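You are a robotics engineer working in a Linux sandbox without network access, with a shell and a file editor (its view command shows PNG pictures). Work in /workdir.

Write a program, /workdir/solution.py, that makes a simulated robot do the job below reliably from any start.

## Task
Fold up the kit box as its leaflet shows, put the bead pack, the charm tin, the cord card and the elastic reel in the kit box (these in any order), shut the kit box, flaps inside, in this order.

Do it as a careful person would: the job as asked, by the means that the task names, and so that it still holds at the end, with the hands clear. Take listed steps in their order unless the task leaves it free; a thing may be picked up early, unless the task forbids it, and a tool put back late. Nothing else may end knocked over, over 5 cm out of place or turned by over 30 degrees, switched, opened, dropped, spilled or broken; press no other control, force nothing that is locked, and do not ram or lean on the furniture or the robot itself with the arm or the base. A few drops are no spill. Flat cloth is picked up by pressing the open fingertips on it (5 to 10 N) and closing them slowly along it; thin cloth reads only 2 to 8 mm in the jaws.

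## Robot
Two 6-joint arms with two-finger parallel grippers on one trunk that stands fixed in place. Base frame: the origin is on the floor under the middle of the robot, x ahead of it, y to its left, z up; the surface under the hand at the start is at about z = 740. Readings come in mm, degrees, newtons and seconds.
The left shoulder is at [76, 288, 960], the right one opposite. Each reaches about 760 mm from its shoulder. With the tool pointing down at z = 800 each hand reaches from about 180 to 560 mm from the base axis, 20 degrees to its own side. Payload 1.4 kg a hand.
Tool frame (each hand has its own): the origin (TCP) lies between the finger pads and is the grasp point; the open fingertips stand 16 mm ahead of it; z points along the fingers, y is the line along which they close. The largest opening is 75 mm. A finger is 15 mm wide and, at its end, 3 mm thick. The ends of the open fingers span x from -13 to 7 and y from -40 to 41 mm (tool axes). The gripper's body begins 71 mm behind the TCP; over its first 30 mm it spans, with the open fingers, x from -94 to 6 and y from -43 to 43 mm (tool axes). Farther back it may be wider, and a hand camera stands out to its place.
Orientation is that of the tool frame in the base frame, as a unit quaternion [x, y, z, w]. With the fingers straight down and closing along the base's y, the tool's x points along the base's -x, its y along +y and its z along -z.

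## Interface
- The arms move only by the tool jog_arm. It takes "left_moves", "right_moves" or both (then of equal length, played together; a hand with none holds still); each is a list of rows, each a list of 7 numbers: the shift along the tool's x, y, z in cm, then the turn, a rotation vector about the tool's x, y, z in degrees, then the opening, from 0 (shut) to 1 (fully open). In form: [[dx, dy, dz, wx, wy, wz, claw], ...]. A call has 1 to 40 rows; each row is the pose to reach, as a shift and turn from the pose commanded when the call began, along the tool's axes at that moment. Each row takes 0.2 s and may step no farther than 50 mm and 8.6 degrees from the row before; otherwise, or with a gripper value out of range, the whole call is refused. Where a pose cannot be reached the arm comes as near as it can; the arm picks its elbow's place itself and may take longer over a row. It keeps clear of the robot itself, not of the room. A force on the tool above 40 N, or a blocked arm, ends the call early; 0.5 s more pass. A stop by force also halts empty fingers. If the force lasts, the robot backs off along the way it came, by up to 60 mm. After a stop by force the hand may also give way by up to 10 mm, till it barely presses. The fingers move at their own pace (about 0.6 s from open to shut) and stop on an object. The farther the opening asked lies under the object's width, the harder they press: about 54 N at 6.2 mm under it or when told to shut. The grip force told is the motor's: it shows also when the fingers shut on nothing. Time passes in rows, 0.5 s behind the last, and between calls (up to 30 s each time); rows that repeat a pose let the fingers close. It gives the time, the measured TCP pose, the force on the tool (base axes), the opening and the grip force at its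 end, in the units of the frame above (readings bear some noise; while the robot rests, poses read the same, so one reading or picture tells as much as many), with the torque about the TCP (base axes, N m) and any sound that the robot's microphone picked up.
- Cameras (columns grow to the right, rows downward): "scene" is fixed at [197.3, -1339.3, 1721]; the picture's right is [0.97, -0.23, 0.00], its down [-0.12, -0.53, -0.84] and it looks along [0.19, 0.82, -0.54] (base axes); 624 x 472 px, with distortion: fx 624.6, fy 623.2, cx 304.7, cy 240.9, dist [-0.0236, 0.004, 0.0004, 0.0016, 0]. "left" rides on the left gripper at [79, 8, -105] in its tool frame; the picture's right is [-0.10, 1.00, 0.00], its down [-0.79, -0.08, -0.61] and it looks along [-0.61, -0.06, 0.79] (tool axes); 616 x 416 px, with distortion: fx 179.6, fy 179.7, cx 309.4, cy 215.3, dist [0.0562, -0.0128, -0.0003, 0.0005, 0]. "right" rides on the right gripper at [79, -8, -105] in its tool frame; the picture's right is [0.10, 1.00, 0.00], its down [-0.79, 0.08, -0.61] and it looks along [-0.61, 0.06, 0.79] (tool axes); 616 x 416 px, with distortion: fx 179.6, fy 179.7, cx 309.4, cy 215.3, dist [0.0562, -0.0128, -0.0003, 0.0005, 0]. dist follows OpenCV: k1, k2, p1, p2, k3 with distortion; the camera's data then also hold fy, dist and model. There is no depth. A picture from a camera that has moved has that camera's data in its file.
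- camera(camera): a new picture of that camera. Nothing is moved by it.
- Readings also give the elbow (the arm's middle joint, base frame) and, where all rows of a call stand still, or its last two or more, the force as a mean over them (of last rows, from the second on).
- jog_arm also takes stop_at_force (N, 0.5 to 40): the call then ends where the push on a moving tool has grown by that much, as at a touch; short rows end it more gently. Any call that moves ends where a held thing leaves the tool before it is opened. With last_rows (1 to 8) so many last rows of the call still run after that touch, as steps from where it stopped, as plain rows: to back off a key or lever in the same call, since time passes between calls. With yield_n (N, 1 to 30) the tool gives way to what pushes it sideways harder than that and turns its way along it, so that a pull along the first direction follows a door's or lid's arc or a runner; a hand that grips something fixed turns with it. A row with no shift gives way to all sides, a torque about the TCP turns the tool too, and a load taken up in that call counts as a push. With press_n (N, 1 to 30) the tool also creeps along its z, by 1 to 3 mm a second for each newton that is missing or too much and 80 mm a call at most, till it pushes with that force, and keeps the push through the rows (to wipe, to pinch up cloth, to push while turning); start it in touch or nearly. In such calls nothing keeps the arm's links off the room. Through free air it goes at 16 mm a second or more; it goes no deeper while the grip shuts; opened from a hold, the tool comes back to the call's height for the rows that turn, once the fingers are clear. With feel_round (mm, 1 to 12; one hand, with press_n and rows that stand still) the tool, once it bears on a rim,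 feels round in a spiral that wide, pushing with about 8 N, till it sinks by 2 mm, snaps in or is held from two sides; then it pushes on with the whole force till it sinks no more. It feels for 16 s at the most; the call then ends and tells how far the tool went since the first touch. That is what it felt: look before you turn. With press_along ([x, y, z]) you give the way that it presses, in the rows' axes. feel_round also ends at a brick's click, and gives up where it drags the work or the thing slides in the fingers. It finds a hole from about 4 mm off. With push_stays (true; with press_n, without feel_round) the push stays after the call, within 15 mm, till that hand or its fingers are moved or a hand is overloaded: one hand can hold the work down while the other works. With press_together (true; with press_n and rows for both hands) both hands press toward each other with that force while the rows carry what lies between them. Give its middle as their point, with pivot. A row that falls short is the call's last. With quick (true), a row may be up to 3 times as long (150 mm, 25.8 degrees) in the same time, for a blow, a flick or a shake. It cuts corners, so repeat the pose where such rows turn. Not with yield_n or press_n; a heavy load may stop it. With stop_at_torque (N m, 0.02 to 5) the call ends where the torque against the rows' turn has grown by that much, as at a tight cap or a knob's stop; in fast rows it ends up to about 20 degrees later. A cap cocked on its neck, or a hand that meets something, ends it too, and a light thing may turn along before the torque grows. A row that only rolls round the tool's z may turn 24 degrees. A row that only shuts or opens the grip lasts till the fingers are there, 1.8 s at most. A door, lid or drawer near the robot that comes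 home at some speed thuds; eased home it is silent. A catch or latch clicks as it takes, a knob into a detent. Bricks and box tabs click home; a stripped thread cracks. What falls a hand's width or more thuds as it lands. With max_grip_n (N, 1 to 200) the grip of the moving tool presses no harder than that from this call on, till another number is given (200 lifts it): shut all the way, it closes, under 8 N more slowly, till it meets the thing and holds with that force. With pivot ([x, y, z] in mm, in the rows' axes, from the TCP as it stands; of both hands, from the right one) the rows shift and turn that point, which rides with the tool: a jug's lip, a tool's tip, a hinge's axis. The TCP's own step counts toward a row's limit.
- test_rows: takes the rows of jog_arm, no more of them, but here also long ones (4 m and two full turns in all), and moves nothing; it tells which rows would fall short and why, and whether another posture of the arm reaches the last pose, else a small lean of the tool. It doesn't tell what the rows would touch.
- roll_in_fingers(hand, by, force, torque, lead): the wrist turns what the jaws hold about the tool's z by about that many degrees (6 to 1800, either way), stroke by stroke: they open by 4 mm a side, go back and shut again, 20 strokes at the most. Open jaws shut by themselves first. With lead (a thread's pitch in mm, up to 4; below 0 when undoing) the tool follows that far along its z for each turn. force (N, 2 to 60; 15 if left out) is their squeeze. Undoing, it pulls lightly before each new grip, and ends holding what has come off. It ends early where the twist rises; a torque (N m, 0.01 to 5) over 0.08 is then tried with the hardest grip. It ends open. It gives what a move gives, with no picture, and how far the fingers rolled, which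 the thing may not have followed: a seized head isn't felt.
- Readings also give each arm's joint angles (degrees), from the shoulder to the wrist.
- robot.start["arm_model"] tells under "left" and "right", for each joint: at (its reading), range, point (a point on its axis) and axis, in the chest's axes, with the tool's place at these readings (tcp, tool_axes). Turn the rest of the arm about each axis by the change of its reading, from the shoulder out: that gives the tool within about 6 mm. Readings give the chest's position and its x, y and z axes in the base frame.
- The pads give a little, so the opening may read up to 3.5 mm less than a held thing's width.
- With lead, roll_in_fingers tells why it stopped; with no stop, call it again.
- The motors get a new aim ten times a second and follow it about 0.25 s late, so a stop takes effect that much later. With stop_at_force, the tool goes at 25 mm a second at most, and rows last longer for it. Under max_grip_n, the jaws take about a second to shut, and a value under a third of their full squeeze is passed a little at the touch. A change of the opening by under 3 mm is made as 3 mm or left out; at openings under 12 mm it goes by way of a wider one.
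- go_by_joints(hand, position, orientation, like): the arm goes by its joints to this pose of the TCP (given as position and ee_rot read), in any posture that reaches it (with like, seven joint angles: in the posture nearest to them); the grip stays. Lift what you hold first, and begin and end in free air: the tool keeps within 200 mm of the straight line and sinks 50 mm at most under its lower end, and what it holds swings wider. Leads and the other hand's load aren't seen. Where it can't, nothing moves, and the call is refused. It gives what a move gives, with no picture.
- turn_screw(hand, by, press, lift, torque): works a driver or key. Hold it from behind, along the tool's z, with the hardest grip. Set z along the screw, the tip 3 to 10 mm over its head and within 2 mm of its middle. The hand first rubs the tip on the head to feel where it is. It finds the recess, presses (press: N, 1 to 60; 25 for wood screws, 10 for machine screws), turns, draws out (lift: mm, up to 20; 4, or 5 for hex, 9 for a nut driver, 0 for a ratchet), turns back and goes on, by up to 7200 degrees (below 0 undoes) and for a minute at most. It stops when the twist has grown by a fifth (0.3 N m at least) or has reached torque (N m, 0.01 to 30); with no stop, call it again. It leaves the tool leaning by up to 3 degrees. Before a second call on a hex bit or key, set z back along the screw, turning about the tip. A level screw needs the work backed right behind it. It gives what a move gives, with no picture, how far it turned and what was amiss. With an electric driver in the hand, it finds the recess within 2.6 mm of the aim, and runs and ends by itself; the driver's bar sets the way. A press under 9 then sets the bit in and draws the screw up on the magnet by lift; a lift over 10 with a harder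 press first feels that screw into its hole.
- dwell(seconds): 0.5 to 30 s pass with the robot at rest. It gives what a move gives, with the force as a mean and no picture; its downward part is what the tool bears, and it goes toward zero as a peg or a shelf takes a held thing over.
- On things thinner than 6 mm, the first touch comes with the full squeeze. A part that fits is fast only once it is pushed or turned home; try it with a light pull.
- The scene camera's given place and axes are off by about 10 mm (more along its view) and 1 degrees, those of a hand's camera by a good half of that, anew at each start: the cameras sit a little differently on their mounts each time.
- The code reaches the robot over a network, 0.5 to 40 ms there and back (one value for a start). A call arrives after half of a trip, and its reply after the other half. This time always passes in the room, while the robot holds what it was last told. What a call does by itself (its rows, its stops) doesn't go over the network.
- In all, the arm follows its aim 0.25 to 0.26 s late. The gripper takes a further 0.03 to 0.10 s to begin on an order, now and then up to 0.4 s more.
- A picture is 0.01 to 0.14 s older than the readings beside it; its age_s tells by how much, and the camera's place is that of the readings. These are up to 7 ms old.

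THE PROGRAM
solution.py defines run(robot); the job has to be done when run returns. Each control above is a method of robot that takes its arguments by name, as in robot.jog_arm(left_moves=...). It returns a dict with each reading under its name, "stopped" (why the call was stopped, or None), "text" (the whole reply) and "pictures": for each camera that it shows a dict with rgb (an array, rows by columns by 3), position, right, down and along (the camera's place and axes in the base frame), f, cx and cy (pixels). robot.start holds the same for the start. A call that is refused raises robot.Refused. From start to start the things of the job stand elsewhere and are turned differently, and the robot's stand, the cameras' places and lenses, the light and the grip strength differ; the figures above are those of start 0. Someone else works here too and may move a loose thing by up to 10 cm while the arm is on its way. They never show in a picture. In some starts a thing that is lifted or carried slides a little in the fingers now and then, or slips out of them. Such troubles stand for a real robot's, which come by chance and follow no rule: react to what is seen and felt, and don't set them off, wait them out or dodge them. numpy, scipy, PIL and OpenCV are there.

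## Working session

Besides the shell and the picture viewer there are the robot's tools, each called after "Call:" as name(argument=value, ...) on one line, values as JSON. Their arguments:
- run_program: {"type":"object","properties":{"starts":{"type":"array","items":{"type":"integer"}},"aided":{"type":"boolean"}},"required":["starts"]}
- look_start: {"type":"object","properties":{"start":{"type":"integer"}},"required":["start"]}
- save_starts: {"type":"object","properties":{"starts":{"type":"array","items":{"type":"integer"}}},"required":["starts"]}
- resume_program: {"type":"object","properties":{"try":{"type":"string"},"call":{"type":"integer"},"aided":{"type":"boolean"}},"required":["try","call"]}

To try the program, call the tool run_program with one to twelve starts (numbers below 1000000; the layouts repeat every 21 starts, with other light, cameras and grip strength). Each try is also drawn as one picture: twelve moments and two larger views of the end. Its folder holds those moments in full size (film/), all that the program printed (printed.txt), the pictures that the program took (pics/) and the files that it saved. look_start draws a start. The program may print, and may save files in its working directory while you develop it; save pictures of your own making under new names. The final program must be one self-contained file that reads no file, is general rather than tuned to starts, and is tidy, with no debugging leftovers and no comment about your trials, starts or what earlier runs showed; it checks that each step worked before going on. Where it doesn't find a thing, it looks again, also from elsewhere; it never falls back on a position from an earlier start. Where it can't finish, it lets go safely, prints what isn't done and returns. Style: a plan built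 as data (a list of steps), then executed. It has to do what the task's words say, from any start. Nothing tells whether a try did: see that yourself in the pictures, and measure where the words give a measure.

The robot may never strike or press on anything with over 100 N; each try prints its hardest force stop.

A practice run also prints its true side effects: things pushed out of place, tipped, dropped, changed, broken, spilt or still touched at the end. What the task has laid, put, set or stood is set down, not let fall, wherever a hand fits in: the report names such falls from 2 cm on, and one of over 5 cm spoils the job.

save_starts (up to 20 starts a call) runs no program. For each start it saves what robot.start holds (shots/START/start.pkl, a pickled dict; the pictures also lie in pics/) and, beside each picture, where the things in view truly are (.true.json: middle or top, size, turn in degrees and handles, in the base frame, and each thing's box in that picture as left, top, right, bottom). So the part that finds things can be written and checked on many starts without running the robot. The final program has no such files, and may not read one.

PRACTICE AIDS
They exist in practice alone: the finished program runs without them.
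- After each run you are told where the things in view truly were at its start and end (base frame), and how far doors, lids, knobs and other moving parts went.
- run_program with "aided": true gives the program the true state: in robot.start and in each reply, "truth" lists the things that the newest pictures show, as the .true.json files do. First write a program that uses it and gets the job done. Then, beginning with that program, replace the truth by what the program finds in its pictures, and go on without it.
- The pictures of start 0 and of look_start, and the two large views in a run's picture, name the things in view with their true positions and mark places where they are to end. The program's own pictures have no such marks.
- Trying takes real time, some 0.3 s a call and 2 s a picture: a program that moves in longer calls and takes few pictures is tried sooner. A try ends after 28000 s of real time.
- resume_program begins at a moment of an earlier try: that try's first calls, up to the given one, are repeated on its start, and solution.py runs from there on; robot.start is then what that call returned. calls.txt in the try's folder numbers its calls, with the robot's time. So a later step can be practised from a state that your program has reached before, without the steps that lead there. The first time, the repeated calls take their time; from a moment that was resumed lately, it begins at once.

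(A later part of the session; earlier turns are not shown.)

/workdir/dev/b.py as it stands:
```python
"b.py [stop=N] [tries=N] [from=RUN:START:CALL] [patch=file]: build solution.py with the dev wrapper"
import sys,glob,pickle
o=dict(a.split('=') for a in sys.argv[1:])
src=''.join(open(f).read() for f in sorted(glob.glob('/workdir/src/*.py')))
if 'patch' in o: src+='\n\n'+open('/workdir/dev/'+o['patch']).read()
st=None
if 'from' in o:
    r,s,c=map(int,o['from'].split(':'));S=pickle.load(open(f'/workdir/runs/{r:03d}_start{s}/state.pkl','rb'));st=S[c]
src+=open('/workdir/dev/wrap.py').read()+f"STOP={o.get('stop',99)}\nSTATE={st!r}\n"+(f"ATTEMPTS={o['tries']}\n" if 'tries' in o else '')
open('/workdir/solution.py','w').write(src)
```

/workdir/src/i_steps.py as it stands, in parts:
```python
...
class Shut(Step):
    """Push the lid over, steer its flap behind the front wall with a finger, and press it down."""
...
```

```bash
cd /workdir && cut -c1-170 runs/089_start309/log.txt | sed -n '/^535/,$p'
```

```text
535 _push_ove/push_over L(0,11,71)e(0,1,-1)F(0,-1,-2) R(4,-91,75)e(4,9,11)F(0,2,1)
536 <genexpr>/tuck L(0,10,66)e(0,1,-3)F(0,-1,-2) R(4,-80,75)e(4,9,11)F(0,2,1) lid=72 MOVED  pack(-3,-10) MOVED  card(-3,-9) MOVED m tin(-3,-7) MOVED  reel(-2,-8)
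537 <genexpr>/tuck L(0,10,66)e(0,1,-4)F(0,-1,-2) R(-1,-100,58)e(-1,-2,-1)
538 tuck/steer L(-1,10,66)e(-1,1,-3)F(0,-1,-1) R(0,-94,58)e(0,0,-1)F(0,0,0)
539 tuck/steer L(-1,8,66)e(-1,0,-3)F(0,-1,-1) R(1,-92,58)e(1,2,-1)F(0,0,1)
540 tuck/steer L(0,8,66)e(0,-1,-2)F(0,-1,-1) R(1,-79,60)e(1,-1,1)F(0,0,1)
541 tuck/steer L(0,7,68)e(0,-1,-1)F(0,-1,-0) R(1,-74,56)e(1,-2,0)F(0,1,1) flap=61
542 tuck/steer L(1,8,71)e(1,-2,-1)F(0,-1,-0) R(0,-66,54)e(0,0,0)F(0,1,0) bw=89 lid=70 flap=76
543 tuck/steer L(1,8,73)e(1,-2,0)F(0,-1,-0) R(0,-59,53)e(0,1,1)F(0,2,0) bw=87 flap=84
544 tuck/steer L(2,10,73)e(2,0,0)F(0,-1,-0) R(0,-54,51)e(0,1,0)F(0,2,0) lid=72 flap=92
545 <genexpr>/lower L(1,10,73)e(1,0,0)F(0,0,-2) R(0,-54,51)e(0,1,0)F(0,2,0)
546 lower/steer L(1,11,72)e(1,1,-0)F(0,0,-2) R(0,-50,49)e(0,-2,-2)F(0,2,-0) lbe=89 bw=84 lid=74 flap=95
547 lower/steer L(1,9,71)e(1,1,5)F(0,-1,-2) R(1,-51,48)e(1,-2,-3)F(0,3,0)
548 lower/steer L(2,8,71)e(2,3,10)F(0,-1,-2) R(1,-51,48)e(1,-2,-3)F(0,3,1)
549 lower/steer L(1,8,61)e(1,3,4)F(0,-1,-4) R(1,-48,49)e(1,1,-2)F(0,3,2) bw=86 lid=84 flap=91 box(0,4,0;-0;t0)
550 tuck/press L(-2,4,48)e(-2,0,-5)F(0,-2,-5) R(0,-78,53)e(0,2,-3) lbe=91 bw=89 lid=94 flap=85 box(-2,3,0;-0;t0)
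551 press/steer L(-2,3,48)e(-2,0,1)F(0,-2,-4) box(-2,3,0;-0;t0)
552 press/steer L(-2,3,48)e(-2,0,1)F(0,-2,-4) box(-2,3,0;-0;t0)
553 press/steer L(-2,3,48)e(-2,0,1)F(0,-2,-5) box(-2,3,0;-0;t0)
554 p2262/ease L(-2,3,48)e(0,0,-0) box(-2,3,0;-0;t0)
555 review/rise L(-2,1,103)e(0,-2,-0) R(1,-78,102)e(1,1,-2) lbe=89 box(-2,3,0;-0;t0)
   look@557 ok n2 fit70,70 place(507,-1,-15) off(1,-1,0;-0.3)
   scanned bw=90(88) lid=92(96)
558 <module>/let_go L(-1,-1,99)e(-1,-1,-1) R(5,-83,102)e(1,-1,0)
559 let_go/rise L(-2,-2,102)e(0,-1,-1) R(6,-83,104)e(1,0,0)
560 let_go/get_in_st
561 let_go/get_in_st
562 <module>/rise L(-4,-1,168)e(-2,1,-2) R(7,-82,172)e(1,1,2)
== end @562 896s real 127s {'LS': 89.7, 'lbe': 89.4, 'lfe': 89.5, 'lw': 98.3, 'bw': 87.7, 'fw': 89.4, 'wt': 82.8, 'iw': 96.3, 'lid': 95.5, 'rbe': 89.4, 'rw': 95.5, 'flap'
```

```bash
cd /workdir && cat > dev/p9.py <<'EOF'
_tk = Shut.tuck
_errs = ERRS
def _tuck(self, job, stroke, front):
    dy = _errs.pop(0) if _errs else 0
    return _tk(self, job, stroke, lambda y, z, lean: front(y + dy, z, lean))
Shut.tuck = _tuck
EOF
sed 's/ERRS/[-11]/' dev/p9.py > dev/p10.py; python3 dev/b.py from=87:309:516 patch=p10.py
```

```text
(no output)
```

Call:
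resume_program(try="087_start309", call=516, aided=true)

```text
start 309: the program ran to its end; ended at 1292 s after 381 calls; force stops 0; side effects: none; picture: runs/090_start309/film.png
truly, at the start (base frame, mm): kit box middle [427.0, 132.0, 741.0], turned 17.0 degrees; bead pack middle [628.0, -192.0, 754.0], turned 95.0 degrees; kit box inside top [427.0, 133.0, 743.0], turned 17.0 degrees; charm tin middle [558.0, -198.0, 754.0], turned 95.0 degrees; cord card middle [484.0, -205.0, 754.0], turned 95.0 degrees; elastic reel middle [409.0, -211.0, 754.0], turned 95.0 degrees; kit box left side middle [314.0, 97.0, 741.0], turned to 0.0 degrees (shut 90.0, open 0.0); beige goods board middle [519.0, -202.0, 743.0], turned 95.0 degrees; kit box left back ear middle [290.0, 178.0, 741.0], turned to 0.0 degrees (shut 90.0, open 0.0); kit box left front ear middle [340.0, 13.0, 741.0], turned to -0.0 degrees (shut 90.0, open 0.0); kit box left lid wing middle [274.0, 262.0, 741.0], turned to 0.0 degrees (shut 90.0, open 0.0); kit box back wall middle [402.0, 214.0, 741.0], turned to -0.0 degrees (shut 90.0, open 0.0); kit box front wall middle [453.0, 50.0, 741.0], turned to -0.0 degrees (shut 90.0, open 0.0); kit box wall top middle [460.0, 26.0, 741.0], turned to -0.0 degrees (shut 90.0, open 0.0); kit box inner wall middle [467.0, 3.0, 741.0], turned to -0.0 degrees (shut 90.0, open 0.0); kit box lid middle [378.0, 291.0, 741.0], turned to -0.0 degrees (shut 90.0, open 0.0)
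truly, at the end (base frame, mm): kit box middle [533.0, 38.0, 741.0], turned -9.0 degrees; bead pack middle [486.0, 19.0, 751.0], turned 171.0 degrees; kit box inside top [534.0, 40.0, 743.0], turned -9.0 degrees; charm tin middle [495.0, 64.0, 751.0], turned 87.0 degrees; cord card middle [559.0, 3.0, 751.0], turned -8.0 degrees; elastic reel middle [580.0, 52.0, 751.0], turned 88.0 degrees; kit box lid flap middle [543.0, 94.0, 905.0], turned to -19.9 degrees (shut 90.0, open 0.0); kit box lid middle [545.0, 111.0, 832.0], turned to 55.8 degrees (shut 90.0, open 0.0); kit box left lid wing middle [453.0, 110.0, 830.0], turned to 94.5 degrees (shut 90.0, open 0.0); kit box right lid wing middle [633.0, 80.0, 830.0], turned to 90.9 degrees (shut 90.0, open 0.0); kit box wall top middle [524.0, -22.0, 785.0], turned to 88.0 degrees (shut 90.0, open 0.0); kit box front wall middle [523.0, -25.0, 763.0], turned to 89.3 degrees (shut 90.0, open 0.0); kit box inner wall middle [524.0, -18.0, 764.0], turned to 91.1 degrees (shut 90.0, open 0.0); kit box left side middle [438.0, 54.0, 763.0], turned to 90.0 degrees (shut 90.0, open 0.0); kit box right side middle [629.0, 23.0, 763.0], turned to 89.7 degrees (shut 90.0, open 0.0); kit box back wall middle [546.0, 115.0, 758.0], turned to 51.5 degrees (shut 90.0, open 0.0)
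truly, parts that move: kit box left side turns from 90 (shut) to 0 (open) degrees: 0 at the start, 0 to 90 on the way, 90 at the end; kit box left back ear turns from 90 (shut) to 0 (open) degrees: 0 at the start, 0 to 93.6 on the way, 89.3 at the end; kit box left front ear turns from 90 (shut) to 0 (open) degrees: -0 at the start, -0 to -0 on the way, -0 at the end; kit box left lid wing turns from 90 (shut) to 0 (open) degrees: 0 at the start, 0 to 98.8 on the way, 94.5 at the end; kit box back wall turns from 90 (shut) to 0 (open) degrees: -0 at the start, -0 to 90.6 on the way, 51.5 at the end; kit box front wall turns from 90 (shut) to 0 (open) degrees: -0 at the start, -0 to 90.7 on the way, 89.3 at the end; kit box wall top turns from 90 (shut) to 0 (open) degrees: -0 at the start, -0 to 88 on the way, 88 at the end; kit box inner wall turns from 90 (shut) to 0 (open) degrees: -0 at the start, -0 to 97.7 on the way, 91.1 at the end
shut the box: the flap does not go in
shut the box: the flap does not go in
shut the box: the flap does not go in
shut the box: the flap does not go in
shut the box: the lid stands open
Giving up: 5 tries did not do it. Not done: shut the box.
```

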